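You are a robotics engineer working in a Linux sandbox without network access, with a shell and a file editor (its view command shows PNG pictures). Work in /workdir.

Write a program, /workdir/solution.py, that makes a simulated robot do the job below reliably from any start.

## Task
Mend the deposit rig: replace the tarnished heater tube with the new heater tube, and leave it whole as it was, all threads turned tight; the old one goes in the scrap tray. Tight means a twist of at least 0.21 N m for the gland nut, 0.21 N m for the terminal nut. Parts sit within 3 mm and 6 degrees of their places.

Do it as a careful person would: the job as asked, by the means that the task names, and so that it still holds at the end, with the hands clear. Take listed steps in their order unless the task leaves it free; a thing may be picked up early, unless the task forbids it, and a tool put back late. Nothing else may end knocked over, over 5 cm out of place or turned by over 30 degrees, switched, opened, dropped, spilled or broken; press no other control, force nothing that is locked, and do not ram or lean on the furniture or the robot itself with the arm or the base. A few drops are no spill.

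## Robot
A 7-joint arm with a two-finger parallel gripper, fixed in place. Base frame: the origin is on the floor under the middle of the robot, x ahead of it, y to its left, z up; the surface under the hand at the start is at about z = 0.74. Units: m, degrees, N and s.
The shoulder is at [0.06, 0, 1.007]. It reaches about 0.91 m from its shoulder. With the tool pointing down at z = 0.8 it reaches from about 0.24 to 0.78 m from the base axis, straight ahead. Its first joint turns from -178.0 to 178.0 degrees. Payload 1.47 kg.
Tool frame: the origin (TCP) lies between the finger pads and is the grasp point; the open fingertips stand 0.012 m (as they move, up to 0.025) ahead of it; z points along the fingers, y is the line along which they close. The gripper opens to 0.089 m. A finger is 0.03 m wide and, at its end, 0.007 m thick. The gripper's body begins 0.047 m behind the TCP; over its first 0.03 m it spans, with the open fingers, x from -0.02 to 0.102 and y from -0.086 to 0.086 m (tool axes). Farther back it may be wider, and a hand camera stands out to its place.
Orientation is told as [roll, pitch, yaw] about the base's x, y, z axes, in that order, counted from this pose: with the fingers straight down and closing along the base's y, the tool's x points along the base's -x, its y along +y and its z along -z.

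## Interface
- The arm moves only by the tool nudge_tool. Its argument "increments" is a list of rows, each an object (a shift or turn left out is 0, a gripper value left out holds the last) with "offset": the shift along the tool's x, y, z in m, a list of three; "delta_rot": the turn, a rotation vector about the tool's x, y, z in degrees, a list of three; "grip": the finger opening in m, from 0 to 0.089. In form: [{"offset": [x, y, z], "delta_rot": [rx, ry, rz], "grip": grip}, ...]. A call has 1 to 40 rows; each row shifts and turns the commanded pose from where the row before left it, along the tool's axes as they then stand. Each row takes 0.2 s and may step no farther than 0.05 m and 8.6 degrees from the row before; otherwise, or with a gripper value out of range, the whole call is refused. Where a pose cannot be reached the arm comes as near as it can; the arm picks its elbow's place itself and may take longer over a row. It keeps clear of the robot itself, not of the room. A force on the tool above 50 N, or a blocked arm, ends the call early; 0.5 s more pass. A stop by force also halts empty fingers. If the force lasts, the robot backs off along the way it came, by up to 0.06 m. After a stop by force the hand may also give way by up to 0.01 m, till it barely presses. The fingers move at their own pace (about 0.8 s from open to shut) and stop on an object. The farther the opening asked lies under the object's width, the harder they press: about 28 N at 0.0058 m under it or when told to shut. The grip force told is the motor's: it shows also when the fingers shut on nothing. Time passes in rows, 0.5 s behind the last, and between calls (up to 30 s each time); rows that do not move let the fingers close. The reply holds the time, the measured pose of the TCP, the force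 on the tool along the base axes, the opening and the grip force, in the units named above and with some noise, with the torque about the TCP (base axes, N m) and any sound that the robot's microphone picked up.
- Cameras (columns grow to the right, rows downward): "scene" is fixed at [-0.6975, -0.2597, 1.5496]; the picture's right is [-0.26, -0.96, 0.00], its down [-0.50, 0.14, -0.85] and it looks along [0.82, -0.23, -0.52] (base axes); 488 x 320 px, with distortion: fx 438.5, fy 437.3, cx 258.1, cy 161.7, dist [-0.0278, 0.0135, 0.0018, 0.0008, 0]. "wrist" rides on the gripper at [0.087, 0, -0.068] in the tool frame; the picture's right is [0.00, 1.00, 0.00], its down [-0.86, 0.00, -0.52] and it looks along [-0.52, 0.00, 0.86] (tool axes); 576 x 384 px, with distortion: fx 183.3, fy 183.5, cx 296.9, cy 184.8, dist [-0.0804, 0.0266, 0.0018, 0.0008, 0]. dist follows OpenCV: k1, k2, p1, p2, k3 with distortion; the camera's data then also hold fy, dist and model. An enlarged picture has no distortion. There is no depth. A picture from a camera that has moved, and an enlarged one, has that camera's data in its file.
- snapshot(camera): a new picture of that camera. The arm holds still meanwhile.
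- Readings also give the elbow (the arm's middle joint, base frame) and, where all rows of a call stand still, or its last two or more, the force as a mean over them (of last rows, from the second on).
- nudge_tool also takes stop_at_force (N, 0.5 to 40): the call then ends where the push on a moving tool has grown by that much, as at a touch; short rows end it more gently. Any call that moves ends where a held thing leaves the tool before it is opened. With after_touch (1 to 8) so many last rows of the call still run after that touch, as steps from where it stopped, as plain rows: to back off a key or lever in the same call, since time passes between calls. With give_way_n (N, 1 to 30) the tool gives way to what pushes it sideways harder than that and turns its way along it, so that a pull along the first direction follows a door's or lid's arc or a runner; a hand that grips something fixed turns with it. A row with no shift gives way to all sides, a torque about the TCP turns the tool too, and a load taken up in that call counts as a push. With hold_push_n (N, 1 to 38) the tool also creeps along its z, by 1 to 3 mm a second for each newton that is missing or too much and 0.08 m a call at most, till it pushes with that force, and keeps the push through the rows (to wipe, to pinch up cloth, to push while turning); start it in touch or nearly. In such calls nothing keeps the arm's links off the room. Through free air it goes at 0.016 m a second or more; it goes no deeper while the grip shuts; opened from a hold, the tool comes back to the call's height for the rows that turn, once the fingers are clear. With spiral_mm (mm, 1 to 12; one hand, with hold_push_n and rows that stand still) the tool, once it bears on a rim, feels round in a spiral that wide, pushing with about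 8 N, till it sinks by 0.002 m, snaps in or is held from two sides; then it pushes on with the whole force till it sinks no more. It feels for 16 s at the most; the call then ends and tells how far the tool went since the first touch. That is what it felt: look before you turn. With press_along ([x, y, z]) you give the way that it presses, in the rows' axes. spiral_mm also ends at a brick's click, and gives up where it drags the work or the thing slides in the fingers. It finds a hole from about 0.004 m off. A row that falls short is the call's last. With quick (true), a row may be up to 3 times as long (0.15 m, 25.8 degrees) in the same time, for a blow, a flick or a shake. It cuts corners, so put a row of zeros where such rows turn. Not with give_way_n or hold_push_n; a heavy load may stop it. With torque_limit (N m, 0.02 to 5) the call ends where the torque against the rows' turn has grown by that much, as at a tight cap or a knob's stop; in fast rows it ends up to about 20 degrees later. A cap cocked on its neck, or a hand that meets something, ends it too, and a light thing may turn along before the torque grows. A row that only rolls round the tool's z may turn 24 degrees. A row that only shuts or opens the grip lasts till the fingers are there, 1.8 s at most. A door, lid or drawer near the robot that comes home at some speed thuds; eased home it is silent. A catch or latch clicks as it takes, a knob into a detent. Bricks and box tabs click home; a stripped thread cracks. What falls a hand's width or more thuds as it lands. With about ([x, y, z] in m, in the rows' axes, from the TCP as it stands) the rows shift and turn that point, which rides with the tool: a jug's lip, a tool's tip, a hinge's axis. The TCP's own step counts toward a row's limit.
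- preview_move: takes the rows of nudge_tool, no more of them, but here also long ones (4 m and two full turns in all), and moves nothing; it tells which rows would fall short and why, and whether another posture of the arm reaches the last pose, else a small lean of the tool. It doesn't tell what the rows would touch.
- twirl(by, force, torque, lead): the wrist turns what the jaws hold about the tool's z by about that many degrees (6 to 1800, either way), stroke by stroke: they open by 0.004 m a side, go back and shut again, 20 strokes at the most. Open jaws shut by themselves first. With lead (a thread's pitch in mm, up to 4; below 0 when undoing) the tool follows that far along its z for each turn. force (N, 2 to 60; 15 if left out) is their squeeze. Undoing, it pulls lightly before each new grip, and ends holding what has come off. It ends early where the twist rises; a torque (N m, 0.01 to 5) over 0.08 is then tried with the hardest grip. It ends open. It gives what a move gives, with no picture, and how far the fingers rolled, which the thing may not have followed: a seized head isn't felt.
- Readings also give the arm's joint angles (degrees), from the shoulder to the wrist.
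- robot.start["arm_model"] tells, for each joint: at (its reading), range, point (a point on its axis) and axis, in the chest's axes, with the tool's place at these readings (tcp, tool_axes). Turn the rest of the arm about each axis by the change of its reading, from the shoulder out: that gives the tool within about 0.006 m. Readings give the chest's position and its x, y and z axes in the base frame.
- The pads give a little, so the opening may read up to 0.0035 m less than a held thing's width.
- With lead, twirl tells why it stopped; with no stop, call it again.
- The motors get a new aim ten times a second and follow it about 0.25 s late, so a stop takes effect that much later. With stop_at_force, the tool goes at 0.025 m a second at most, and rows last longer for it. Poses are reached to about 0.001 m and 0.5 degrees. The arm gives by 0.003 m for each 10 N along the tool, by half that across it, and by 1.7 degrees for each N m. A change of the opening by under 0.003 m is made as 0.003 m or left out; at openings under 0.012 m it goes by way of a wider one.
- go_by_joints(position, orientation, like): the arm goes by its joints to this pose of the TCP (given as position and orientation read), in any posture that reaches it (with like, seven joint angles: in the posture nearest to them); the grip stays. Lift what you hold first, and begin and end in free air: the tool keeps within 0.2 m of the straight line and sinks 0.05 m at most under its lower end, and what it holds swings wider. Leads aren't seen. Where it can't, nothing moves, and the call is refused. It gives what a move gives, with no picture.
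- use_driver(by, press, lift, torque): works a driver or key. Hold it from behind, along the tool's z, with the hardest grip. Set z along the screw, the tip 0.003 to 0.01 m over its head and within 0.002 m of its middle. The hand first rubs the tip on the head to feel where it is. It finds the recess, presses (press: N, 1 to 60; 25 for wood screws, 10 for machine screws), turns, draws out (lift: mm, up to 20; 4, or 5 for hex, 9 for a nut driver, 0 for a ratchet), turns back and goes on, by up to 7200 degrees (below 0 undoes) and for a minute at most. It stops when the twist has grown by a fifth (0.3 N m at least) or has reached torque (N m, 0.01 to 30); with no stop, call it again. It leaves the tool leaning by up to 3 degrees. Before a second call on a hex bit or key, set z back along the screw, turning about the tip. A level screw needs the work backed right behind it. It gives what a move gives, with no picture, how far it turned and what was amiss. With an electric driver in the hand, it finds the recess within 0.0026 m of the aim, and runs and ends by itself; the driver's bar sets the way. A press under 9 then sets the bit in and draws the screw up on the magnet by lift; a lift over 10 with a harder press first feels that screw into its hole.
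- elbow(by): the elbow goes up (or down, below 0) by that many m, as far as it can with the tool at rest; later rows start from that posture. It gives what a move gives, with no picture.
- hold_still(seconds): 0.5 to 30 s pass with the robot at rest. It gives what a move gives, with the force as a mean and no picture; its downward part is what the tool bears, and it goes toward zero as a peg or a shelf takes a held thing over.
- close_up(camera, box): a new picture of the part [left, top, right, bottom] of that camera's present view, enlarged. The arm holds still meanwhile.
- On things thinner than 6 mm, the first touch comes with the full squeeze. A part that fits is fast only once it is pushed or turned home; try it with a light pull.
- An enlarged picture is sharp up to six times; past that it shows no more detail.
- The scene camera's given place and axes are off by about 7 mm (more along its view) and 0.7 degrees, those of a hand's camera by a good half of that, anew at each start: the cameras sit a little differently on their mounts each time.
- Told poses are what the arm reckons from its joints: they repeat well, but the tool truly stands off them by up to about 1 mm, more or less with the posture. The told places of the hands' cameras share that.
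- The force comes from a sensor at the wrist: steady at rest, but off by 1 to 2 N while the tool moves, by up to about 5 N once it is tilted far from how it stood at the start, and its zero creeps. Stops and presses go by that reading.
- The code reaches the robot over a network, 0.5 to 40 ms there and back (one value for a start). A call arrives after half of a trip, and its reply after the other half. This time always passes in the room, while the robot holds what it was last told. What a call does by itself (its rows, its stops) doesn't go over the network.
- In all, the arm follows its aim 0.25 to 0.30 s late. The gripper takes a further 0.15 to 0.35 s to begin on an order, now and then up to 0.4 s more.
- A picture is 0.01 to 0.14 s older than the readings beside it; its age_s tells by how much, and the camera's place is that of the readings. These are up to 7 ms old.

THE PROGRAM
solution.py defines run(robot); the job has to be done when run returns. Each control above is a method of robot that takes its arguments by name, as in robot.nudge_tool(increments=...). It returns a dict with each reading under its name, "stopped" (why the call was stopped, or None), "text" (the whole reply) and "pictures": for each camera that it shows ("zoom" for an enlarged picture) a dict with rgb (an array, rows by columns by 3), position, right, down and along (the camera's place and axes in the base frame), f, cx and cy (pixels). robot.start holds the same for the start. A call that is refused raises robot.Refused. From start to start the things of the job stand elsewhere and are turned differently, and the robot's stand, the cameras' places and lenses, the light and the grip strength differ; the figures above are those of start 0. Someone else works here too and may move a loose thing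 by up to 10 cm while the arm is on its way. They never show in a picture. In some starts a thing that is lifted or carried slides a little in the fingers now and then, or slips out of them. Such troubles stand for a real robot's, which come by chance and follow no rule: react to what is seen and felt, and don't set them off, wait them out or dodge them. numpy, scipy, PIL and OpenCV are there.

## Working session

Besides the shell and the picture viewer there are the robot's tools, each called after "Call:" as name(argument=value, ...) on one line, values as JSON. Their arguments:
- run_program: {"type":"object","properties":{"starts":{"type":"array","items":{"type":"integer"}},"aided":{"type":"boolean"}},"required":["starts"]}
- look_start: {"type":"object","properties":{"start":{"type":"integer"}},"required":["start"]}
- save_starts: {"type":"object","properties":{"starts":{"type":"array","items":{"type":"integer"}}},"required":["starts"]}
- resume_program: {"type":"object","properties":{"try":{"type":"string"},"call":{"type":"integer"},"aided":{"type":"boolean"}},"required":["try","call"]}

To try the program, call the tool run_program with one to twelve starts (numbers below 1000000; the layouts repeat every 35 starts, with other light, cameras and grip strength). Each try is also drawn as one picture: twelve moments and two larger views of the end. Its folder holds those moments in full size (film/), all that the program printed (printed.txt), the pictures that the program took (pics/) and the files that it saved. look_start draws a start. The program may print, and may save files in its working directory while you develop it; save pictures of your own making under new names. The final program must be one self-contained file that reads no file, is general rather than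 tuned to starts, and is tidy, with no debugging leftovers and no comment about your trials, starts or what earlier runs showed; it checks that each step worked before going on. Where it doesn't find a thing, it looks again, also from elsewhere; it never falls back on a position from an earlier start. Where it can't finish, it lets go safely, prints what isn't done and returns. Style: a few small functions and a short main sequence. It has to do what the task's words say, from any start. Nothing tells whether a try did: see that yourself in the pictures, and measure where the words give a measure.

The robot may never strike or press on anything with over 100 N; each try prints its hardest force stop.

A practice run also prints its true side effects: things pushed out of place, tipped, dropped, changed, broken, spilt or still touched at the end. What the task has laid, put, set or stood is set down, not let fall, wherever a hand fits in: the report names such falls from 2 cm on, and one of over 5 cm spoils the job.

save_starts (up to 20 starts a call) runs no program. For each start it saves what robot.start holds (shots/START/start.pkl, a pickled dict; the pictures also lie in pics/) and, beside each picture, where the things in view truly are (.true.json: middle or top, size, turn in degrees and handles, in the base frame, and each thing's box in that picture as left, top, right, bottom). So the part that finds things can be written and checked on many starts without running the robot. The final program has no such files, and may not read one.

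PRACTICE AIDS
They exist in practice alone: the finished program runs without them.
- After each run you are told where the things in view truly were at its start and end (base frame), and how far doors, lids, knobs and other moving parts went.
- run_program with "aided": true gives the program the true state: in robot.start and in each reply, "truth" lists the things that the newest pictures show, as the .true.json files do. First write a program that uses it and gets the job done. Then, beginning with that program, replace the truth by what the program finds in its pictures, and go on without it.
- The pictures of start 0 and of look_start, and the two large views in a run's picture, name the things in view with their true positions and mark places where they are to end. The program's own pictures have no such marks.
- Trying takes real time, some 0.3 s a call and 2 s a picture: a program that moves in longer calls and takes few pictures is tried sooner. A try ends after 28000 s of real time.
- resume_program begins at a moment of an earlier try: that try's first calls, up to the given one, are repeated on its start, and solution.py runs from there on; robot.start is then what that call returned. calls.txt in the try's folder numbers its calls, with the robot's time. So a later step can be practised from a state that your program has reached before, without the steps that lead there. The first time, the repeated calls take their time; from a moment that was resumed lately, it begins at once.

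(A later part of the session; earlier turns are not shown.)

```bash
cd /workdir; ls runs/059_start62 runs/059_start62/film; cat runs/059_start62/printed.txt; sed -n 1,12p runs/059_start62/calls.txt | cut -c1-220
```

```text
runs/059_start62:
calls.txt
film
film.png
pics
printed.txt
solution.py

runs/059_start62/film:
00_0s.png
01_22s.png
02_66s.png
03_150s.png
04_296s.png
05_406s.png
06_522s.png
07_645s.png
08_802s.png
09_1026s.png
10_1199s.png
11_1493s.png
Mishap: a move was stopped: stopped in row 1: the held thing left the tool.
Mishap: a move was stopped: stopped in row 10: the held thing left the tool.
Mishap: a pose is out of reach.
The gland nut is tight: it bears 0.41 N m.
The terminal nut is tight: it bears 0.62 N m.
The rig is mended.
1 3.4 s go_by_joints
2 4.4 s hold_still
3 4.5 s snapshot
4 5.5 s hold_still
5 5.6 s snapshot
6 7.2 s nudge_tool
7 8.2 s hold_still
8 8.2 s close_up
9 10.4 s nudge_tool
10 11.4 s hold_still
11 11.5 s close_up
12 14.7 s nudge_tool
```

View /workdir/runs/059_start62/film.png

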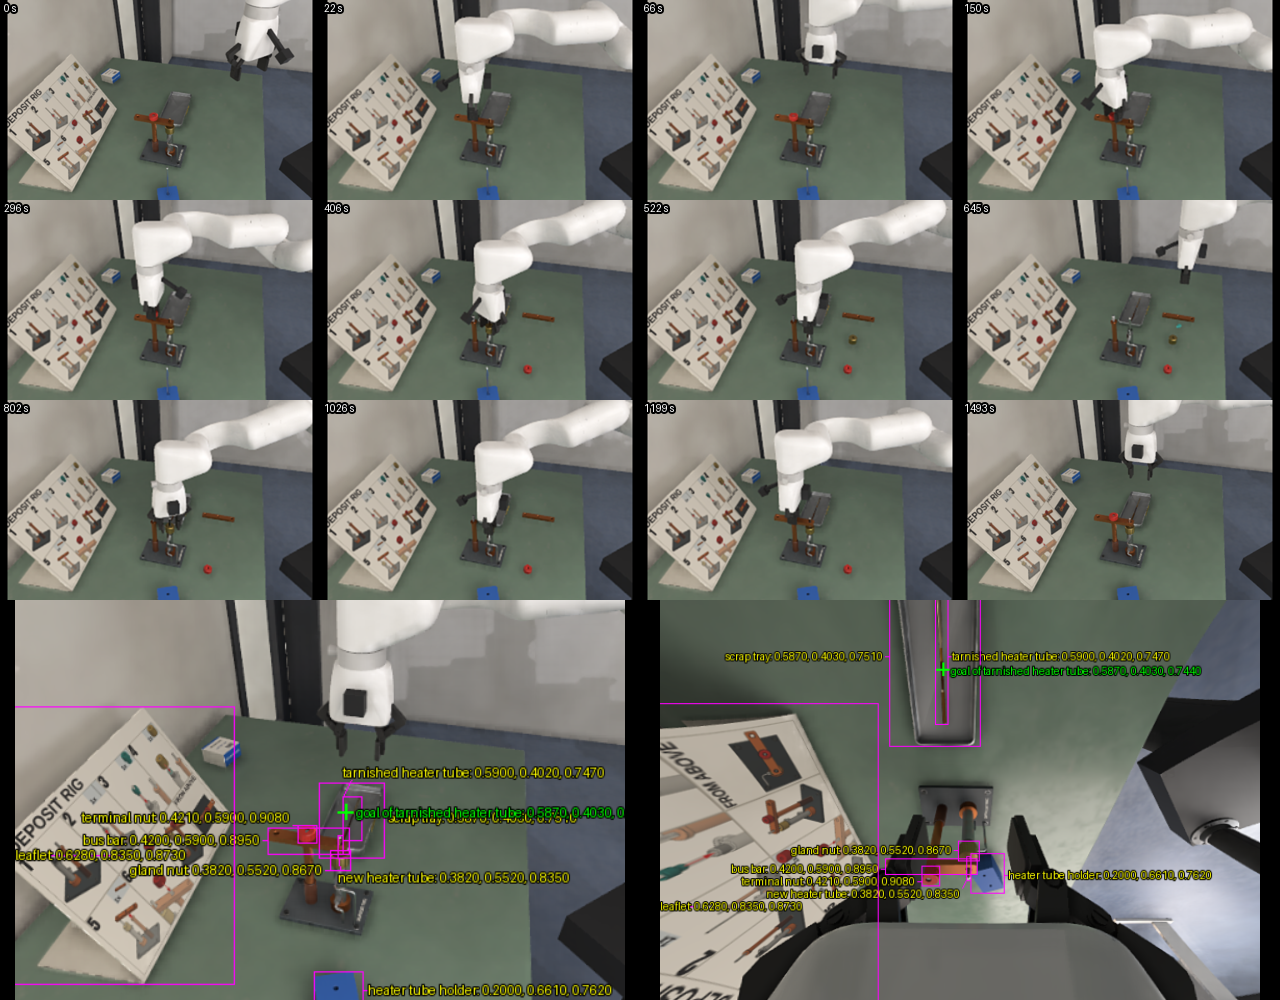

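```bash
cd /workdir && sed -n 1,330p solution.py
```

```text
"""Replaces the tarnished heater tube of the deposit rig.

The rig is taken apart (terminal nut, bus bar, gland nut, insulator bush, tube) and put together again in the order
of its leaflet. Parts are measured by fitting their outlines to enlarged pictures of the hand camera.
"""
from collections import namedtuple
from contextlib import suppress
from dataclasses import dataclass, replace
from functools import partial
from itertools import product

import cv2
import numpy as np
from scipy.optimize import least_squares
from scipy.spatial.transform import Rotation

TABLE = 0.74
TRAVEL = 0.985                              # height of the TCP at which a held part clears the rig
FINGERTIPS = 0.025                          # ahead of the TCP, with the fingers nearly shut
EMPTY_STEP, CARRYING_STEP = 0.035, 0.014    # the way that the hand goes in one row
SHOULDER = np.array([0.06, 0.0, 1.007])
UP = np.array([0.0, 0.0, 1.0])
LEVEL = np.eye(3)
TRIES = 10                                  # of each step


class Trouble(Exception):
    """A step has not worked."""


# ---------------------------------------------------------------- geometry

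def wrap(angle):
    return (angle + 180) % 360 - 180


def turn(axis, angle):
    return Rotation.from_euler(axis, angle, degrees=True).as_matrix()


def heading(vector):
    return np.degrees(np.arctan2(vector[1], vector[0]))


def bearing(point):
    return heading(point - SHOULDER)


def towards(angle):
    return turn('z', angle)[:, 0]


def at_height(point, z):
    return np.array([point[0], point[1], z])


def apart(a, b):
    return np.hypot(a[0] - b[0], a[1] - b[1])


def hand(side, lean=0.0):
    """Tool axes with the fingers down, the camera on that side and the hand leaning towards the camera."""
    return turn('z', side) @ np.diag([1.0, -1.0, -1.0]) @ turn('y', -lean)


def camera_side(axes):
    return heading(axes[:, 1]) + 90


def overreach(point, axes):
    """How far a pose lies beyond the stretched arm, whose wrist is 0.247 behind the TCP and 0.076 off its axis."""
    x, y, z = axes.T @ (SHOULDER - point) + [0, 0, 0.247]
    return np.hypot(np.hypot(x, y) - 0.076, z) - 0.641


def within_reach(point, axes):
    """The point, drawn towards the robot as far as need be."""
    for _ in range(4):
        point = point - towards(bearing(point)) * max(0.0, overreach(point, axes))
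    return point


# ---------------------------------------------------------------- the arm

class Arm:
    """Moves the tool to poses of the base frame.

    `tcp` and `axes` are the measured pose. Rows count from the commanded pose, about which the measured one
    scatters, so that is kept as a running mean in `aim` and `aim_axes`.
    """

    def __init__(self, robot):
        self.robot = robot
        self.restart(robot.start)

    def read(self, reply):
        self.reply = reply
        self.tcp = np.array(reply['position'])
        self.axes = turn('xyz', reply['orientation']) @ np.diag([-1.0, 1.0, -1.0])
        self.width = reply['grip_width']
        return reply

    def restart(self, reply):
        """Takes the measured pose for the commanded one, after a move whose end was not known beforehand."""
        self.read(reply)
        self.aim, self.aim_axes, self.readings = self.tcp, self.axes, 0
        return reply

    def roll_after(self, point, swing):
        """About where the last joint stands after a move to that point with the hand swung round that far."""
        return self.reply['joint angles'][6] + wrap(bearing(point) - bearing(self.aim)) - swing

    def path(self, point, axes, step):
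        """Poses up to the given one, turning the way round that the last joint allows."""
        swing = wrap(camera_side(axes) - camera_side(self.aim_axes))
        roll = self.roll_after(point, swing)
        if abs(swing) > 20 and abs(roll) > 180:
            swing += 360 * np.sign(roll)
        tilt = Rotation.from_matrix(self.aim_axes.T @ turn('z', -swing) @ axes).as_rotvec()
        angle = abs(swing) + np.degrees(np.linalg.norm(tilt))
        count = int(np.ceil(max(1, np.linalg.norm(point - self.aim) / step, angle / 8)))
        return [(self.aim + (point - self.aim) * k,
                 turn('z', swing * k) @ self.aim_axes @ Rotation.from_rotvec(tilt * k).as_matrix())
                for k in np.arange(1, count + 1) / count]

    def rows(self, poses):
        starts = [(self.aim, self.aim_axes)] + poses
        return [{'offset': (a.T @ (q - p)).tolist(),
                 'delta_rot': Rotation.from_matrix(a.T @ b).as_rotvec(degrees=True).tolist()}
                for (p, a), (q, b) in zip(starts, poses)]

    def go(self, point, axes=None, step=None, touch=None):
        """Moves in a straight line, in free air as far as the arm reaches; False if a touch of `touch` N ends it."""
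        step = step or (CARRYING_STEP if self.reply['grasp_force'] > 10 else EMPTY_STEP)
        poses = self.path(point, self.aim_axes if axes is None else axes, step)
        if not touch:
            poses = [(within_reach(*pose), pose[1]) for pose in poses]
        limit = {'stop_at_force': touch} if touch else {}
        for first in range(0, len(poses), 40):
            leg = poses[first:first + 40]
            reply = self.read(self.robot.nudge_tool(increments=self.rows(leg), **limit))
            end, end_axes = leg[-1]
            if 'out of reach' in reply['text']:
                self.restart(reply)
                raise Trouble('a pose is out of reach')
            if reply['stopped']:
                self.stop_on_line(end, end_axes)
                if 'as was asked' in reply['stopped']:
                    return False
                raise Trouble('a move was stopped: ' + reply['stopped'].split(';')[0])
            self.aim, self.aim_axes = end, end_axes
            if not touch:
                self.readings = min(self.readings + 1, 10)
                error = Rotation.from_matrix(end_axes.T @ self.axes).as_rotvec()
                self.aim = end + (self.tcp - end) / self.readings
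                self.aim_axes = end_axes @ Rotation.from_rotvec(error / self.readings).as_matrix()
        return True

    def stop_on_line(self, end, end_axes):
        """Notes where a move to that pose has been stopped."""
        way = end - self.aim
        if np.linalg.norm(way) < 1e-4 or np.abs(end_axes - self.aim_axes).max() > 0.02:
            self.restart(self.reply)
        else:
            self.aim = self.aim + way * ((self.tcp - self.aim) @ way) / (way @ way)

    def travel(self, point, axes, height=TRAVEL):
        """Up, across at that height, and down to the pose."""
        if apart(point, self.aim) > 0.02 or np.abs(axes - self.aim_axes).max() > 0.2:
            if self.aim[2] < height - 0.005:
                self.go(at_height(self.aim, height))
            self.go(at_height(point, max(height, point[2])), axes)
        self.go(point, axes)

    def grip(self, width):
        self.read(self.robot.nudge_tool(increments=[{'grip': width}]))

    def rest(self):
        return self.read(self.robot.hold_still(seconds=0.5))

    def feel(self):
        """Presses down and feels round for the hole that a held part has just missed."""
        self.restart(self.robot.nudge_tool(increments=[{}] * 3, hold_push_n=10, spiral_mm=4,
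                                           press_along=(self.aim_axes.T @ -UP).tolist()))

    def twirl(self, **how):
        """Turns a nut until something ends that, and tells what; now and then the hand is set back on its axis."""
        start = self.aim
        for _ in range(7):
            stop = self.restart(self.robot.twirl(force=20, **how))['stopped']
            if stop or self.width > 0.06:
                break
            self.go(at_height(start, min(self.aim[2], start[2] + 0.006)), hand(camera_side(self.aim_axes)), touch=5)
        return stop or ''

    def wring(self, by):
        """Shuts the jaws and rolls them on, slowly while they bite; returns the greatest twist that they kept up."""
        idle, twists = self.reply['wrist_torque'][2], [0.0]
        self.grip(0.0)
        while by > 0:
            step = 1 if np.mean(twists[-2:]) > 0.14 else 4
            reply = self.restart(self.robot.nudge_tool(increments=[{'delta_rot': [0, 0, step]}]))
            twists.append(reply['wrist_torque'][2] - idle)
            by -= step
        return np.convolve(twists, np.ones(8) / 8).max()

    def unfold(self, point):
        """Takes an easy posture, with the camera outwards and the last joint in the middle of its range."""
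        side = bearing(point)
        point = within_reach(point, hand(side))
        try:
            self.restart(self.robot.go_by_joints(position=point.tolist(), orientation=[0, 0, wrap(side + 180)],
                                                 like=[side, 0, 0, 90, 0, 90, 0]))
        except self.robot.Refused:
            self.go(point, hand(side))

    def untwist(self):
        """Gets out of a posture with the elbow or the wrist turned over, in which the hand can hardly lean."""
        joints = self.reply['joint angles']
        if abs(wrap(joints[0] - bearing(self.aim))) > 80 or abs(joints[4]) > 120:
            clear = at_height(SHOULDER + 0.42 * towards(bearing(self.aim)), 1.15)
            with suppress(Trouble):
                self.travel(clear, self.aim_axes, clear[2])
            self.unfold(clear)


# ---------------------------------------------------------------- shapes
# A shape maps the eye's place in the thing's own frame to the points and tangents of the edges seen from there.

def ring(radius, centre):
    angle = np.linspace(0, 2 * np.pi, int(24 + 3000 * radius), endpoint=False)
    cos, sin = np.cos(angle), np.sin(angle)
    return np.c_[cos, sin, 0 * cos] * radius + centre, np.c_[-sin, cos, 0 * cos]


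def line(start, end, spacing):
    start, way = np.array(start, float), np.subtract(end, start)
    length = np.linalg.norm(way)
    along = np.linspace(0, 1, int(4 + length / spacing))[:, None]
    return start + along * way, np.tile(way / length, (len(along), 1))


def joined(edges):
    return tuple(np.vstack(part) for part in zip(*edges))


def turned(profile, rings, walls):
    """A turned part. In mm: profile and rings as (height, radius), walls as (from, to, radius)."""
    heights, radii = np.array(profile).T / 1000
    circles = [ring(radius, height * UP) for height, radius in np.array(rings) / 1000]

    def shape(eye):
        sides = []
        for low, high, radius in np.array(walls) / 1000:
            graze = np.degrees(np.arccos(radius / max(radius, np.hypot(*eye[:2]))))
            for rim in (radius * towards(heading(eye) + graze), radius * towards(heading(eye) - graze)):
                sides.append(line(rim + low * UP, rim + high * UP, 0.0025))
        points, tangents = joined(circles + sides)
        sight = (eye - points) / np.linalg.norm(eye - points, axis=1, keepdims=True)
        probe = points[:, None] + sight[:, None] * np.geomspace(0.001, 0.05, 20)[:, None]
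        solid = np.interp(probe[..., 2], heights, radii, left=0, right=0) - 0.0002
        seen = (np.hypot(probe[..., 0], probe[..., 1]) >= solid).all(axis=1)
        return points[seen], tangents[seen]
    return shape


def block(length, width, height, corner, holes=(), solid=True):
    """The top of a block with round corners and its near lower edges. In mm: holes as (along, height, radius)."""
    length, width, height, corner = np.array([length, width, height, corner]) / 1000

    def shape(eye):
        from_above = eye[2] > 0.35 * np.linalg.norm(eye)
        edges = [ring(radius / 1000, [along / 1000, 0, z / 1000]) for along, z, radius in holes if from_above]
        for angle, out, half in ((0, length, width), (90, width, length), (180, length, width), (270, width, length)):
            middle, run = towards(angle) * out / 2, towards(angle + 90) * (half / 2 - corner)
            near = solid and (eye - middle) @ towards(angle) > 0.01
            for z in (height, 0) if near else (height,):
                edges.append(line(middle - run + z * UP, middle + run + z * UP, length / 30))
        return joined(edges)
    return shape


def tube_shape(lowest):
    """A heater tube, thick at its ends, as far as it stands out above `lowest` mm."""
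    rings = [(0, 2.2), (1, 3), (48, 3), (113, 3), (160, 3), (161, 2.2)]
    walls = [(2, 46, 3), (52, 109, 1.95), (115, 159, 3)]
    return turned([(0, 2.2), (1, 3), (48, 3), (50, 1.95), (111, 1.95), (113, 3), (160, 3), (161, 2.2)],
                  [r for r in rings if r[0] > lowest and r[0] not in (48, 113)],
                  [(max(low, lowest), high, radius) for low, high, radius in walls if high > lowest])


NUT = turned([(0, 9.8), (3.2, 9.8), (3.3, 14.3), (16, 14.2), (17, 13.1)],
             [(17, 4.3), (17, 13.1), (16, 14.15), (3.3, 14.4), (0, 9.8), (0, 4.3)], [(4, 15, 14.45)])
GLAND = turned([(0, 14.2), (1.2, 15.3), (23.8, 15.2), (25, 14.1)],
               [(25, 4.1), (25, 14.1), (23.8, 15.15), (1.2, 15.45), (0, 14.2), (0, 8)], [(2, 23, 15.45)])
BUSH = turned([(0, 4.7), (0.8, 5.4), (7.6, 5.4), (7.7, 7.5), (16.7, 7.5), (17, 7.25)],
              [(17, 7.18), (17, 4.43), (7.7, 7.52), (0.8, 5.38), (0, 3.3)], [(8.5, 16, 7.48), (1.5, 7, 5.38)])
TUBE = tube_shape(-1)
TUBE_TOP = tube_shape(124)
BAR = block(134.8, 22.4, 10, 4, [(along, *rim) for along in (-55, 0, 55) for rim in ((10, 5.4), (9, 4.3))])
HOLDER = block(96, 60, 44, 5, [(-24, 44, 4), (24, 44, 4)])
TRAY = block(218, 98, 22, 14, solid=False)


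# ---------------------------------------------------------------- pictures

Fit = namedtuple('Fit', 'score place axes')
SEEN = 0.45                                 # an outline with this score has probably been seen
CLEAR = 0.6                                 # ... and with this score surely
GRID = 0.002


def tinted(rgb, tint):
    """How much each pixel has that tint, given as a box in (log red/green, log green/blue)."""
    red, green, blue = np.log(cv2.GaussianBlur(rgb.astype(np.float32), (0, 0), 0.7) + 8).transpose(2, 0, 1)
    (a0, a1), (b0, b1) = tint
    a, b = red - green, green - blue
    return np.clip(np.minimum.reduce([a - a0, a1 - a, b - b0, b1 - b]) / 0.1 + 0.5, 0, 1)


RED = ((0.45, 3.0), (-0.45, 0.3))
COPPER = ((0.25, 1.1), (0.28, 2.0))
BRASS = ((-0.15, 0.31), (0.33, 2.0))
TEAL = ((-3.0, -0.48), (-0.22, 0.25))
BLUE = ((-2.0, -0.2), (-2.0, -0.34))


class View:
    """A picture, freed of the colour cast `white`, and the place that it was taken from."""
```

View /workdir/runs/059_start34/film.png

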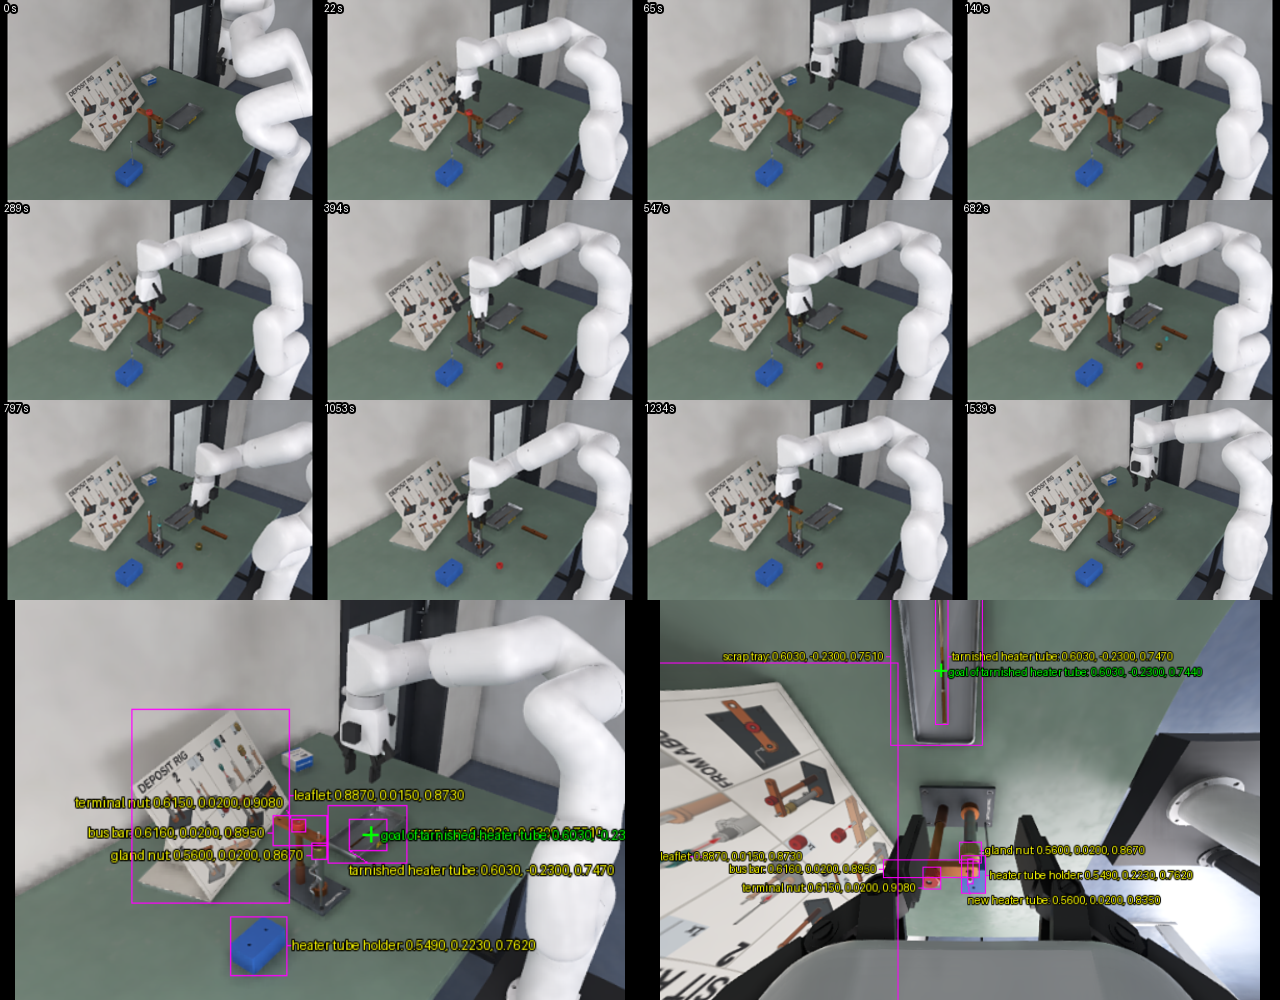

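View /workdir/runs/059_start56/film.png

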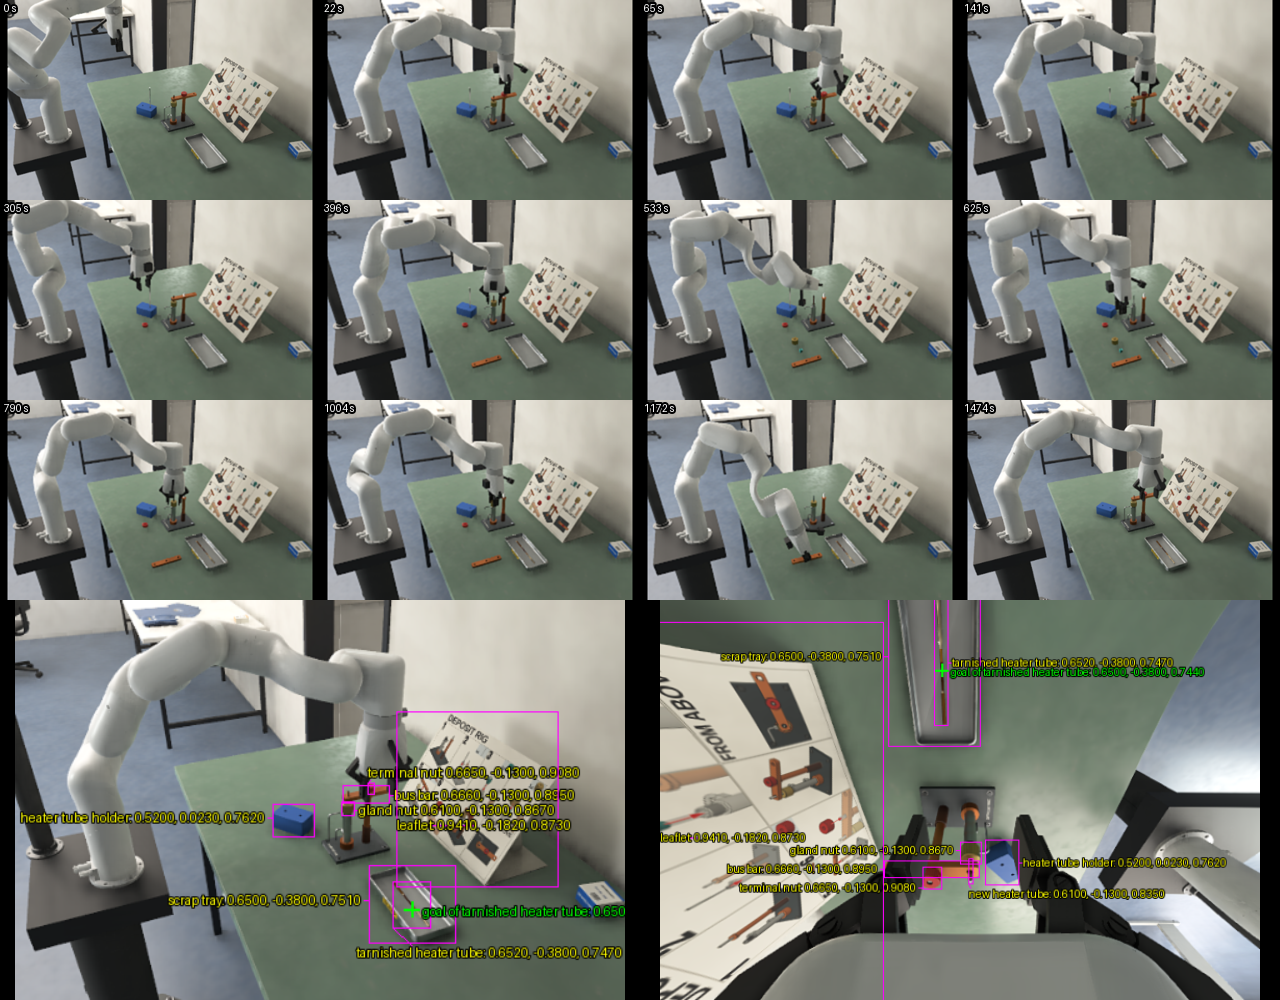

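View /workdir/runs/059_start61/film.png

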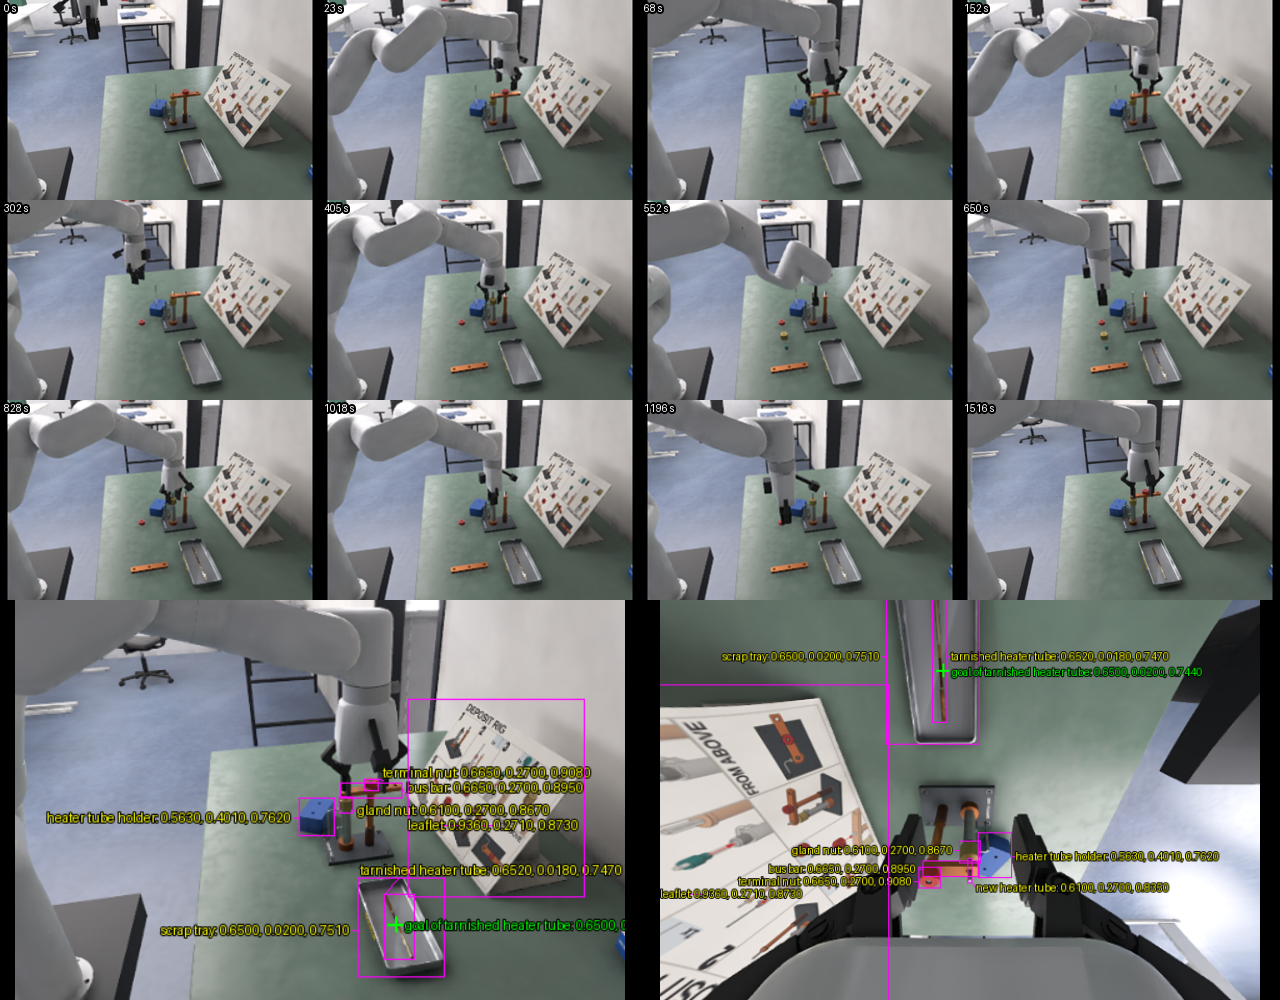

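```bash
cd /workdir && sed -n 330,800p solution.py
```

```text
    def __init__(self, picture, eye=None, axes=None, white=1.0):
        self.rgb = np.clip(picture['rgb'] / white, 0, 255).round().astype(np.uint8)
        self.eye = np.array(picture['position']) if eye is None else eye
        self.axes = told_axes(picture) if axes is None else axes
        self.focus = np.array([picture['f'], picture.get('fy', picture['f'])])
        self.centre = np.array([picture['cx'], picture['cy']])
        self.dist = picture.get('dist')
        fine, coarse = (cv2.GaussianBlur(self.rgb.astype(np.float32), (0, 0), blur) for blur in (1.0, 5.0))
        self.slopes = [cv2.Sobel(fine, -1, dx, 1 - dx, scale=1 / 8) / (coarse + 25) for dx in (1, 0)]

    def project(self, points):
        local = (points - self.eye) @ self.axes
        flat = local[..., :2] / np.maximum(local[..., 2:], 1e-3)
        if self.dist is not None:
            square = np.minimum((flat ** 2).sum(axis=-1, keepdims=True), 9)
            flat = flat * (1 + self.dist[0] * square + self.dist[1] * square ** 2)
        return flat * self.focus + self.centre

    def scale(self, point):
        """Pixels to the metre at that point."""
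        return self.focus[0] / ((point - self.eye) @ self.axes[:, 2])

    def outline(self, shape, place, axes):
        """The shape's edge points, their pixels and the edges' normals in the picture."""
        points, tangents = shape(axes.T @ (self.eye - place))
        pixels = self.project(place + points @ axes.T)
        run = self.project(place + (points + 1e-4 * tangents) @ axes.T) - pixels
        run /= np.linalg.norm(run, axis=1, keepdims=True) + 1e-12
        return points, pixels, np.c_[-run[:, 1], run[:, 0]]

    def edginess(self, pixels, normals):
        """From 0 to 1: how clearly edges run through these pixels."""
        dx, dy = (sample(slope, pixels) for slope in self.slopes)
        nx, ny = normals[..., :1].astype(np.float32), normals[..., 1:].astype(np.float32)
        step = np.linalg.norm(dx * nx + dy * ny, axis=-1) - 0.5 * np.linalg.norm(dx * ny - dy * nx, axis=-1)
        step = np.maximum(step, 0)
        return step / (step + 0.03)

    def score(self, shape, place, axes):
        return float(self.edginess(*self.outline(shape, place, axes)[1:]).mean())

    def share(self, tint, shape, fit):
        """How much of a fitted shape has that tint."""
        pixels = self.outline(shape, fit.place, fit.axes)[1]
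        inside = [pixels + (np.roll(pixels, len(pixels) // k, axis=0) - pixels) * 0.3 for k in (2, 3, 5)]
        return float(sample(tinted(self.rgb, tint), np.array(inside)).mean())

    def floor_plan(self, z):
        """A grid of level points at that height round the eye, and their colours."""
        steps = np.arange(-0.45, 0.45, GRID)
        grid = np.stack(np.meshgrid(steps, steps, [0.0]), axis=-1)[:, :, 0] + at_height(self.eye, z)
        return grid, sample(self.rgb, self.project(grid))

    def patches(self, tint, z, area):
        """Where patches of that tint lie, taken to be at height z, the likeliest for that area first."""
        grid, plan = self.floor_plan(z)
        _, labels, stats, _ = cv2.connectedComponentsWithStats((tinted(plan, tint) > 0.5).astype(np.uint8))
        misfit = np.abs(np.log(stats[:, cv2.CC_STAT_AREA] * GRID ** 2 / area))
        return [grid[labels == k].mean(axis=0) for k in np.argsort(misfit) if k and misfit[k] < 1.6]

    def streaks(self, z, length):
        """The middles of thin straight things of that length, the clearest first."""
        grid, plan = self.floor_plan(z)
        ground = cv2.medianBlur(plan, 11).astype(np.float32)
        thin = np.minimum(np.abs(plan - ground).sum(axis=2) / (0.2 * ground.sum(axis=2) + 10), 1)
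        x, y = np.mgrid[-55:56, -55:56][::-1] * GRID
        scores = np.zeros_like(thin)
        for angle in np.radians(range(0, 180, 2)):
            along, across = np.abs([x * np.cos(angle) + y * np.sin(angle), y * np.cos(angle) - x * np.sin(angle)])
            body = (along < length / 2) & (across < 0.002)
            beyond = (np.abs(along - length / 2 - 0.015) < 0.01) & (across < 0.002)
            beside = (along < length / 2) & (np.abs(across - 0.012) < 0.002)
            kernel = body / body.sum() - 0.7 * beyond / beyond.sum() - 0.7 * beside / beside.sum()
            scores = np.maximum(scores, cv2.filter2D(thin, -1, kernel))
        peaks = (scores > 0.25) & (scores == cv2.dilate(scores, np.ones((21, 21))))
        return grid[peaks][np.argsort(-scores[peaks])]


def told_axes(picture):
    return Rotation.from_matrix(np.column_stack([picture[k] for k in ('right', 'down', 'along')])).as_matrix()


def sample(image, pixels):
    rows = pixels.reshape(-1, pixels.shape[-2], 2).astype(np.float32)
    return cv2.remap(image, rows, None, cv2.INTER_LINEAR).reshape(pixels.shape[:-1] + image.shape[2:])


def search(view, shape, poses, reach, plane=LEVEL[:2]):
    """The best match of a shape, over the given poses (place, axes) and over shifts in a plane."""
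    scale = view.scale(poses[0][0])
    while True:
        steps = np.linspace(-reach, reach, int(np.clip(reach * scale, 13, 101)) | 1)
        shifts = np.stack(np.meshgrid(steps, steps), axis=-1).reshape(-1, 2) @ plane
        fits = []
        for place, axes in poses:
            points, _, normals = view.outline(shape, place, axes)
            scores = view.edginess(view.project(place + points @ axes.T + shifts[:, None]), normals).mean(axis=1)
            fits.append(Fit(float(scores.max()), place + shifts[scores.argmax()], axes))
        fits.sort(key=lambda fit: -fit.score)
        poses, reach = [fit[1:] for fit in fits[:8]], 1.5 * (steps[1] - steps[0])
        if reach * scale < 1.5:
            return fits[0]


def nearest_edges(view, shape, place, axes, window):
    """For each point of a shape's outline: the point, the nearest edge's pixel, its normal and its strength."""
    points, pixels, normals = view.outline(shape, place, axes)
    offsets = np.arange(-window, window + 0.1, 0.25)
    across = view.edginess(pixels[:, None] + normals[:, None] * offsets[:, None], normals[:, None])
    peaks = np.where((across >= np.roll(across, 1, 1)) & (across > np.roll(across, -1, 1)), across, 0)
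    peaks[:, [0, -1]] = 0
    pick = (peaks * np.exp(-0.5 * (offsets / window) ** 2)).argmax(axis=1)
    return points, pixels + normals * offsets[pick, None], normals, peaks[np.arange(len(pick)), pick]


def refine(view, shape, fit, leeway, frame=LEVEL, pivot=0.0):
    """Draws a fit onto the picture's edges.

    `leeway` is how far it may be off along (mm) and about (degrees) the frame's axes, 0 where it is known. It turns
    about the point of its own z at `pivot`.
    """
    def pose(x):
        x = x * leeway
        axes = Rotation.from_rotvec(frame @ x[3:], degrees=True).as_matrix() @ fit.axes
        return fit.place + frame @ x[:3] / 1000 + pivot * (fit.axes - axes)[:, 2], axes

    def misfit(x, points, pixels, normals, weights):
        place, axes = pose(x)
        return np.r_[x, weights * ((view.project(place + points @ axes.T) - pixels) * normals).sum(axis=1)]

    x = np.zeros(6)
    for window in (6, 4, 3, 2, 2):
        edges = nearest_edges(view, shape, *pose(x), window)
        x = least_squares(misfit, x, args=edges, loss='soft_l1', f_scale=0.7, max_nfev=15).x
    return Fit(view.score(shape, *pose(x)), *pose(x))


class HandCamera:
    """Takes pictures, and corrects them for how the camera sits on its mount and for its colour cast."""
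    PLACE = np.array([0.0865, 0.0, -0.068])
    AXES = Rotation.from_matrix([[0, -0.856, -0.517], [1, 0, 0], [0, -0.517, 0.856]]).as_matrix()

    def __init__(self, arm):
        self.arm = arm
        self.whole = View(arm.robot.start['pictures']['wrist'])
        self.error = np.zeros(6)
        self.white = np.ones(3)

    def pose(self, tcp, axes, error):
        return (tcp + axes @ (self.AXES.T @ self.PLACE + error[:3]),
                axes @ Rotation.from_rotvec(error[3:]).as_matrix())

    def view(self, picture):
        view = View(picture, *self.pose(self.arm.tcp, told_axes(picture), self.error), self.white)
        view.tcp, view.told = self.arm.tcp, told_axes(picture)
        view.tool = view.told @ self.AXES.T
        return view

    def overview(self):
        self.arm.rest()
        return self.view(self.arm.robot.snapshot(camera='wrist')['pictures']['wrist'])

    def balance(self):
        """Measures the colour cast on the grey body of the gripper, at the foot of the picture."""
        grey = np.median(self.overview().rgb[-8:-2, 220:380], axis=(0, 1)) + 8
        self.white = self.white * grey / grey.mean()

    def look(self, shape, poses, margin):
        """An enlarged picture that takes in a shape in all these poses, with that much room round it."""
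        self.arm.rest()
        whole = self.whole
        whole.eye, whole.axes = self.pose(self.arm.tcp, self.arm.axes @ self.AXES, self.error)
        size = np.array(whole.rgb.shape[1::-1])
        points = np.vstack([place + whole.outline(shape, place, axes)[0] @ axes.T for place, axes in poses])
        pixels = np.vstack([whole.project(points + k * margin * way) for way in whole.axes.T[:2] for k in (-1, 1)])
        low, high = np.clip([pixels.min(axis=0), pixels.max(axis=0)], 0, size)
        half = size / 2 * np.clip(((high - low) / size).max(), 1 / 6, 0.9)
        middle = np.clip((low + high) / 2, half, size - half)
        reply = self.arm.robot.close_up(camera='wrist', box=[int(k) for k in (*(middle - half), *(middle + half))])
        return self.view(reply['pictures']['zoom'])

    def sight(self, shape, poses, reach, tint=None, leeway=(2, 2, 0, 0, 0, 3)):
        """Measures a thing that is within `reach` of one of these poses; None if it is not there."""
        view = self.look(shape, poses, reach + 0.003)
        fit = refine(view, shape, search(view, shape, poses, reach), leeway)
        return fit if fit.score > SEEN and (not tint or view.share(tint, shape, fit) > 0.3) else None

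    def calibrate(self, views, shape, place):
        """Finds the mount's error from views of one fixed thing of known height, and returns where that stands."""
        poses = [(place + rise * UP, LEVEL) for rise in np.arange(-0.014, 0.015, 0.002)]
        fits = [refine(view, shape, search(view, shape, poses, 0.028), (15, 15, 15, 1, 1, 0)) for view in views]
        seen = [(view, view.axes.T @ (fit.place - view.eye)) for view, fit in zip(views, fits) if fit.score > CLEAR]

        def misfit(x):
            cameras = [(*self.pose(view.tcp, view.told, x[:6]), local) for view, local in seen]
            gaps = [eye + axes @ local - at_height(x[6:], place[2]) for eye, axes, local in cameras]
            return np.r_[np.ravel(gaps) / 0.0004, x[:3] / 0.004, x[3:6] / 0.007]

        best = least_squares(misfit, np.r_[self.error, place[:2]], x_scale=1e-3, loss='soft_l1')
        if len(seen) < len(views) - 1 or np.abs(best.fun).max() > 4:
            raise Trouble('the views of the rig disagree')
        self.error = best.x[:6]
        return at_height(best.x[6:], place[2])


def rig_guesses(view):
    """Where the post may stand and how the rig is turned, by the colours of nuts, bar and post: the best first."""
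    red, copper, brass = (cv2.dilate(tinted(view.rgb, tint), np.ones((2, 2))) for tint in (RED, COPPER, BRASS))
    steps = np.arange(-0.85, 0.85, 0.004)
    grid = np.stack(np.meshgrid(steps, steps, [0.0]), axis=-1)[:, :, 0]
    places = grid[(sample(red, view.project(grid + 0.91 * UP)) > 0.5) & (np.linalg.norm(grid, axis=2) < 0.9)]
    guesses = []
    for place in places:
        yaws = bearing(place) + np.arange(-75, 76, 5)
        ways = np.array([towards(yaw) for yaw in yaws])[:, None]

        def share(image, spots):
            along, z = np.array(spots).T[:, :, None]
            return sample(image, view.project(place + ways * along + z * UP)).mean(axis=1)

        scores = (share(red, [(0, 0.905), (0, 0.915), (0.008, 0.912), (-0.008, 0.912)])
                  + share(copper, [(k, 0.897) for k in (-0.06, -0.042, -0.028, 0.028, 0.042, 0.06)]) * 2
                  + share(copper, [(0, z) for z in (0.8, 0.82, 0.84, 0.86)])
                  + share(brass, [(-0.055, 0.86), (-0.055, 0.87)]))
        guesses.append((scores.max(), at_height(place, TABLE), yaws[scores.argmax()]))
    best = []
    for guess in sorted(guesses, key=lambda g: -g[0]):
        if all(apart(guess[1], other[1]) > 0.05 for other in best):
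            best.append(guess)
    return best[:3]


# ---------------------------------------------------------------- the things on the bench

SPAN = 0.055                                # from the bore to the post
NECK_TOP = 0.8645
RIG_TOP = 0.915                             # of the tube and the stud
HOLDER_TOP = 0.784
PLATE_TOP = 0.748
TRAY_FLOOR = 0.744
TIGHT = 0.3                                 # the twist that a nut has to bear, in N m: 0.21 and a margin
COLUMNS = (                                 # the rig's housing, post and pipes as (along, left, top, radius)
    (0, 0, 0.855, 0.012), (SPAN, 0, 0.905, 0.012), (0, 0.02, 0.83, 0.012), (0, 0.04, 0.85, 0.012),
    (-0.018, 0.04, 0.83, 0.006), (-0.03, 0.04, 0.83, 0.004))


@dataclass(eq=False)
class Part:
    name: str
    shape: object
    tint: object
    size: tuple                             # length, width, height
    waist: float                            # where the fingers take it, above its foot
    hold: float                             # height of the TCP above its foot, for a grip on the rig
    seat: float                             # height of its foot in the whole rig
    rest: float                             # ... and at most, when it has only been put on
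    pitch: float = 0.0                      # of its thread, in mm
    park: float = -0.1                      # how far to the left of the rig it is best laid aside
    strokes: int = 1                        # of the hand, to wring it tight; a bush under it gives way only slowly
    home: object = None                     # where its foot belongs
    home_way: object = None                 # ... and the direction of its length there
    place: object = None                    # where its foot was last seen or left
    axes: object = None

    def middle(self):
        return self.place + self.axes[:, 2] * self.size[2] / 2

    def across(self, way):
        """Its size along a direction."""
        return self.size[2 if abs(self.axes[:, 2] @ way) > 0.7 else 1]

    def raised(self):
        """Whether it is on the rig or in the holder."""
        return self.middle()[2] > 0.8

    def in_line(self):
        """Whether it is on the rig, right over its seat."""
        along = self.shape is not BAR or abs(self.axes[:, 0] @ self.home_way) > 0.99
        return self.raised() and along and apart(self.place, self.home) < 0.01

    def seated(self):
        return self.in_line() and abs(self.place[2] - self.seat) < (0.005 if self.shape is TUBE else 0.003)

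    def on_thread(self):
        return self.pitch and self.in_line() and self.place[2] < self.rest + 0.003

    def lying(self, spot, axes):
        """A copy of it that lies on that spot with these axes."""
        middle = spot + replace(self, axes=axes).across(UP) / 2 * UP
        return replace(self, place=middle - axes[:, 2] * self.size[2] / 2, axes=axes)

    def ways_to_lie(self, spot):
        """The poses in which it may come to rest on that spot."""
        if self.shape is BAR:
            ways = [turn('z', yaw) for yaw in range(0, 180, 3)] + [turn('xz', (90, yaw)) for yaw in range(0, 360, 3)]
        elif self.shape is TUBE:
            ways = [turn('yz', (90, yaw)) for yaw in range(0, 180, 2)]
        else:
            ways = [LEVEL, turn('y', 180)] + [turn('yz', (90, yaw)) for yaw in range(0, 360, 10)]
        return [(self.lying(spot, axes).place, axes) for axes in ways]

    def balls(self):
        """The room that it takes, as a row of balls (x, y, z, radius)."""
        length, width, height = self.size
        way = self.axes[:, 0] * (length - width) + self.axes[:, 2] * max(0, height - width)
        return np.array([(*(self.middle() + way * k), width / 2) for k in np.linspace(-0.5, 0.5, 17)])


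def rectangle(length, width):
    return [(x, y) for x in np.linspace(-length / 2, length / 2, 23) for y in np.linspace(-width / 2, width / 2, 11)
            if abs(x) > 0.49 * length or abs(y) > 0.49 * width]


def room_round(part, obstacles):
    """The least gap between a part and the obstacles, as seen from above."""
    own, others = part.balls().T[:, :, None], np.vstack(obstacles).T[:, None]
    return np.min(apart(own, others) - own[3] - others[3])


def awkwardness(tcp, axes, width, obstacles):
    """0 where the hand, open round something that wide, keeps clear of all else and the arm gets there with ease."""
    finger = width / 2 + 0.015
    boxes = [((-0.016, -finger, -0.02), (0.016, finger, FINGERTIPS)),                   # fingers
             ((-0.02, -finger - 0.03, -0.05), (0.02, finger + 0.03, -0.005)),           # knuckles
             ((-0.04, -0.065, -0.09), (0.11, 0.065, -0.047)),                           # body and camera
             ((-0.05, -0.06, -0.18), (0.11, 0.06, -0.09)),                              # flange
             ((-0.11, -0.11, -0.35), (0.11, 0.11, -0.18))]                              # wrist
    low, high = np.array(boxes).transpose(1, 0, 2)[:, :, None]
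    gaps = [0.012 - overreach(tcp + 0.04 * UP, axes), apart(tcp - 0.25 * axes[:, 2], SHOULDER) - 0.22]
    for balls in obstacles:
        local = (balls[:, :3] - tcp) @ axes
        gaps.append(np.min(np.linalg.norm(local - np.clip(local, low, high), axis=2) - balls[:, 3]))
    wound_up = max(0, abs(wrap(camera_side(axes) - bearing(tcp))) - 130)
    return 2 * wound_up + sum(8000 * max(0, 0.012 - gap) + 100000 * max(0, 0.002 - gap) for gap in gaps)


class Bench:
    """What is known of the rig and the things round it."""

    def __init__(self):
        self.nut = Part('terminal nut', NUT, RED, (0.028, 0.028, 0.017), 0.012, 0.028, 0.900, 0.911, 1.25, 0.05)
        self.bar = Part('bus bar', BAR, COPPER, (0.134, 0.022, 0.010), 0.005, 0.0265, 0.890, 0.894, 0, -0.25)
        self.gland = Part('gland nut', GLAND, BRASS, (0.030, 0.030, 0.025), 0.012, 0.033, 0.855, 0.864, 1.5, strokes=6)
        self.bush = Part('insulator bush', BUSH, TEAL, (0.015, 0.015, 0.017), 0.012, 0.035, 0.857, 0.862)
        self.old = Part('tarnished tube', TUBE, None, (0.006, 0.006, 0.161), 0.143, 0.146, 0.754, 0.775)
        self.new = Part('new tube', TUBE, None, (0.006, 0.006, 0.161), 0.143, 0.146, 0.754, 0.775)
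        self.parts = [self.nut, self.bar, self.gland, self.bush, self.old, self.new]
        self.bore = self.yaw = self.tray = self.holder = None

    def set_rig(self, post, bore):
        self.bore, self.yaw = at_height(bore, TABLE), heading(post - bore)
        for part in self.parts:
            part.home = at_height(post if part in (self.nut, self.bar) else bore, part.seat)
            part.home_way = towards(self.yaw)

    def at(self, along, left, z=TABLE):
        """A point told from the bore: along the bar towards the post, and to the left of that."""
        return at_height(self.bore + turn('z', self.yaw) @ [along, left, 0], z)

    def within(self, point, along, left):
        """Whether a point lies in that range along the bar, and no farther than `left` to either side."""
        u, v, _ = (point - self.bore) @ turn('z', self.yaw)
        return along[0] < u < along[1] and abs(v) < left

    def side_for(self, lean):
        """The camera's side at which a hand with that lean gets at the rig."""
        return self.yaw if -40 < lean < 20 else bearing(self.bore) + 145 + 90 * np.sign(lean)

    def sockets(self):
        return [self.holder.place + self.holder.axes @ [along, 0, 0.004] for along in (-0.024, 0.024)]

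    def socket_near(self, point):
        return min(self.sockets(), key=lambda socket: apart(socket, point))

    def over_tray(self, point):
        return (np.abs((point - self.tray.place) @ self.tray.axes)[:2] < (0.107, 0.047)).all()

    def on_floor(self, point):
        """The spot under a point: on the rig's base plate, in the tray or on the table."""
        if self.within(point, (-0.04, 0.1), 0.05):
            return at_height(point, PLATE_TOP)
        return at_height(point, TRAY_FLOOR if self.over_tray(point) else TABLE)

    def obstacles(self, but):
        """All that is in the way, but for one part, each thing as an array of balls (x, y, z, radius)."""
        tray, holder = self.tray, self.holder
        things = [
            [(*self.at(along, left, z), radius) for z in np.arange(0.75, 0.91, 0.006)
             for along, left, top, radius in COLUMNS if z < top],
            [(*self.at(x + 0.03, y, PLATE_TOP - 0.005), 0.003) for x, y in rectangle(0.134, 0.094)],
            [(*(tray.place + tray.axes @ [x, y, 0.018]), 0.004) for x, y in rectangle(0.214, 0.094)],
            [(*(holder.place + holder.axes @ [x, y, z]), 0.008) for x, y in rectangle(0.08, 0.044)
             for z in (0.008, 0.022, 0.036)],
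            [(*self.at(0.39, left, 0.83), 0.12) for left in np.arange(-0.3, 0.31, 0.05)]]      # the leaflet
        return [np.array(thing) for thing in things] + [part.balls() for part in self.parts if part is not but]


# ---------------------------------------------------------------- the hand and what it holds

Plan = namedtuple('Plan', 'cost part tcp axes ready')


def upright_lean(top):
    """The hand's lean at which a held part stands upright, if its top points that way in the tool's frame."""
    return np.degrees(np.arctan2(-top[0], -top[2]))


class Hand:
    """Takes, carries and lets go of parts.

    `offset` and `attitude` are the held part's pose in the tool's frame. `setting` is how the tool has to stand
    to set it down on the table, or None for a tube that can only go back in the holder.
    """

    def __init__(self, arm, camera):
        self.arm, self.camera = arm, camera
        self.part = self.offset = self.attitude = self.width = self.setting = None

    def reach_for(self, part, tcp, axes):
        """Lowers the open fingers round a part."""
        self.arm.grip(part.across(axes[:, 1]) + 0.016)
        self.arm.travel(at_height(tcp, max(tcp[2], RIG_TOP) + 0.03), axes)
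        if not self.arm.go(tcp, step=0.01, touch=5) and self.arm.tcp[2] > tcp[2] + 0.007:
            raise Trouble(f'the fingers met something at the {part.name}')

    def take(self, part, tcp, axes, setting):
        self.reach_for(part, tcp, axes)
        self.arm.grip(0.0)
        self.note(part, setting)

    def note(self, part, setting):
        """Notes how a part sits in the fingers that have closed on it."""
        tool = self.arm.axes
        self.part, self.width, self.setting = part, part.across(tool[:, 1]), setting
        top = tool.T @ part.axes[:, 2]
        self.attitude = turn('x', -90 * np.sign(top[1])) if abs(top[1]) > 0.7 else turn('y', upright_lean(top) + 180)
        middle = tool.T @ (part.middle() - self.arm.tcp) * [1, 0, 1]
        self.offset = middle - self.attitude[:, 2] * part.size[2] / 2
        self.make_sure()

    def holds(self):
        if self.part is None:
            return False
        return -0.003 < self.arm.width - self.width < (0.0015 if self.part.shape is BAR else 0.01)

    def make_sure(self):
        if not self.holds():
            raise Trouble(f'the {self.part.name} is not in the fingers')

    def pose(self):
        return self.arm.tcp + self.arm.axes @ self.offset, self.arm.axes @ self.attitude

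    def lean(self):
        return upright_lean(self.attitude[:, 2])

    def measure(self):
        """Looks how the held part sits in the fingers now; a tube is seen end-on, so it is taken as it was gripped."""
        part, pads = self.part, np.array([0, 0, 0.015])
        if part.shape is TUBE:
            return
        view = self.camera.look(part.shape, [self.pose()], 0.012)
        tool = view.tool
        poses = [(view.tcp + tool @ (pads + turn('y', tilt) @ (self.offset - pads)),
                  tool @ turn('y', tilt) @ self.attitude) for tilt in range(-15, 16, 3)]
        fit = search(view, part.shape, poses, 0.014, tool.T[[0, 2]])
        fit = refine(view, part.shape, fit, (4, 1, 4, 0.3, 3, 0.3), tool, part.waist)
        if fit.score < SEEN:
            raise Trouble(f'the {part.name} is not seen in the fingers')
        self.offset, self.attitude = tool.T @ (fit.place - view.tcp), tool.T @ fit.axes
```

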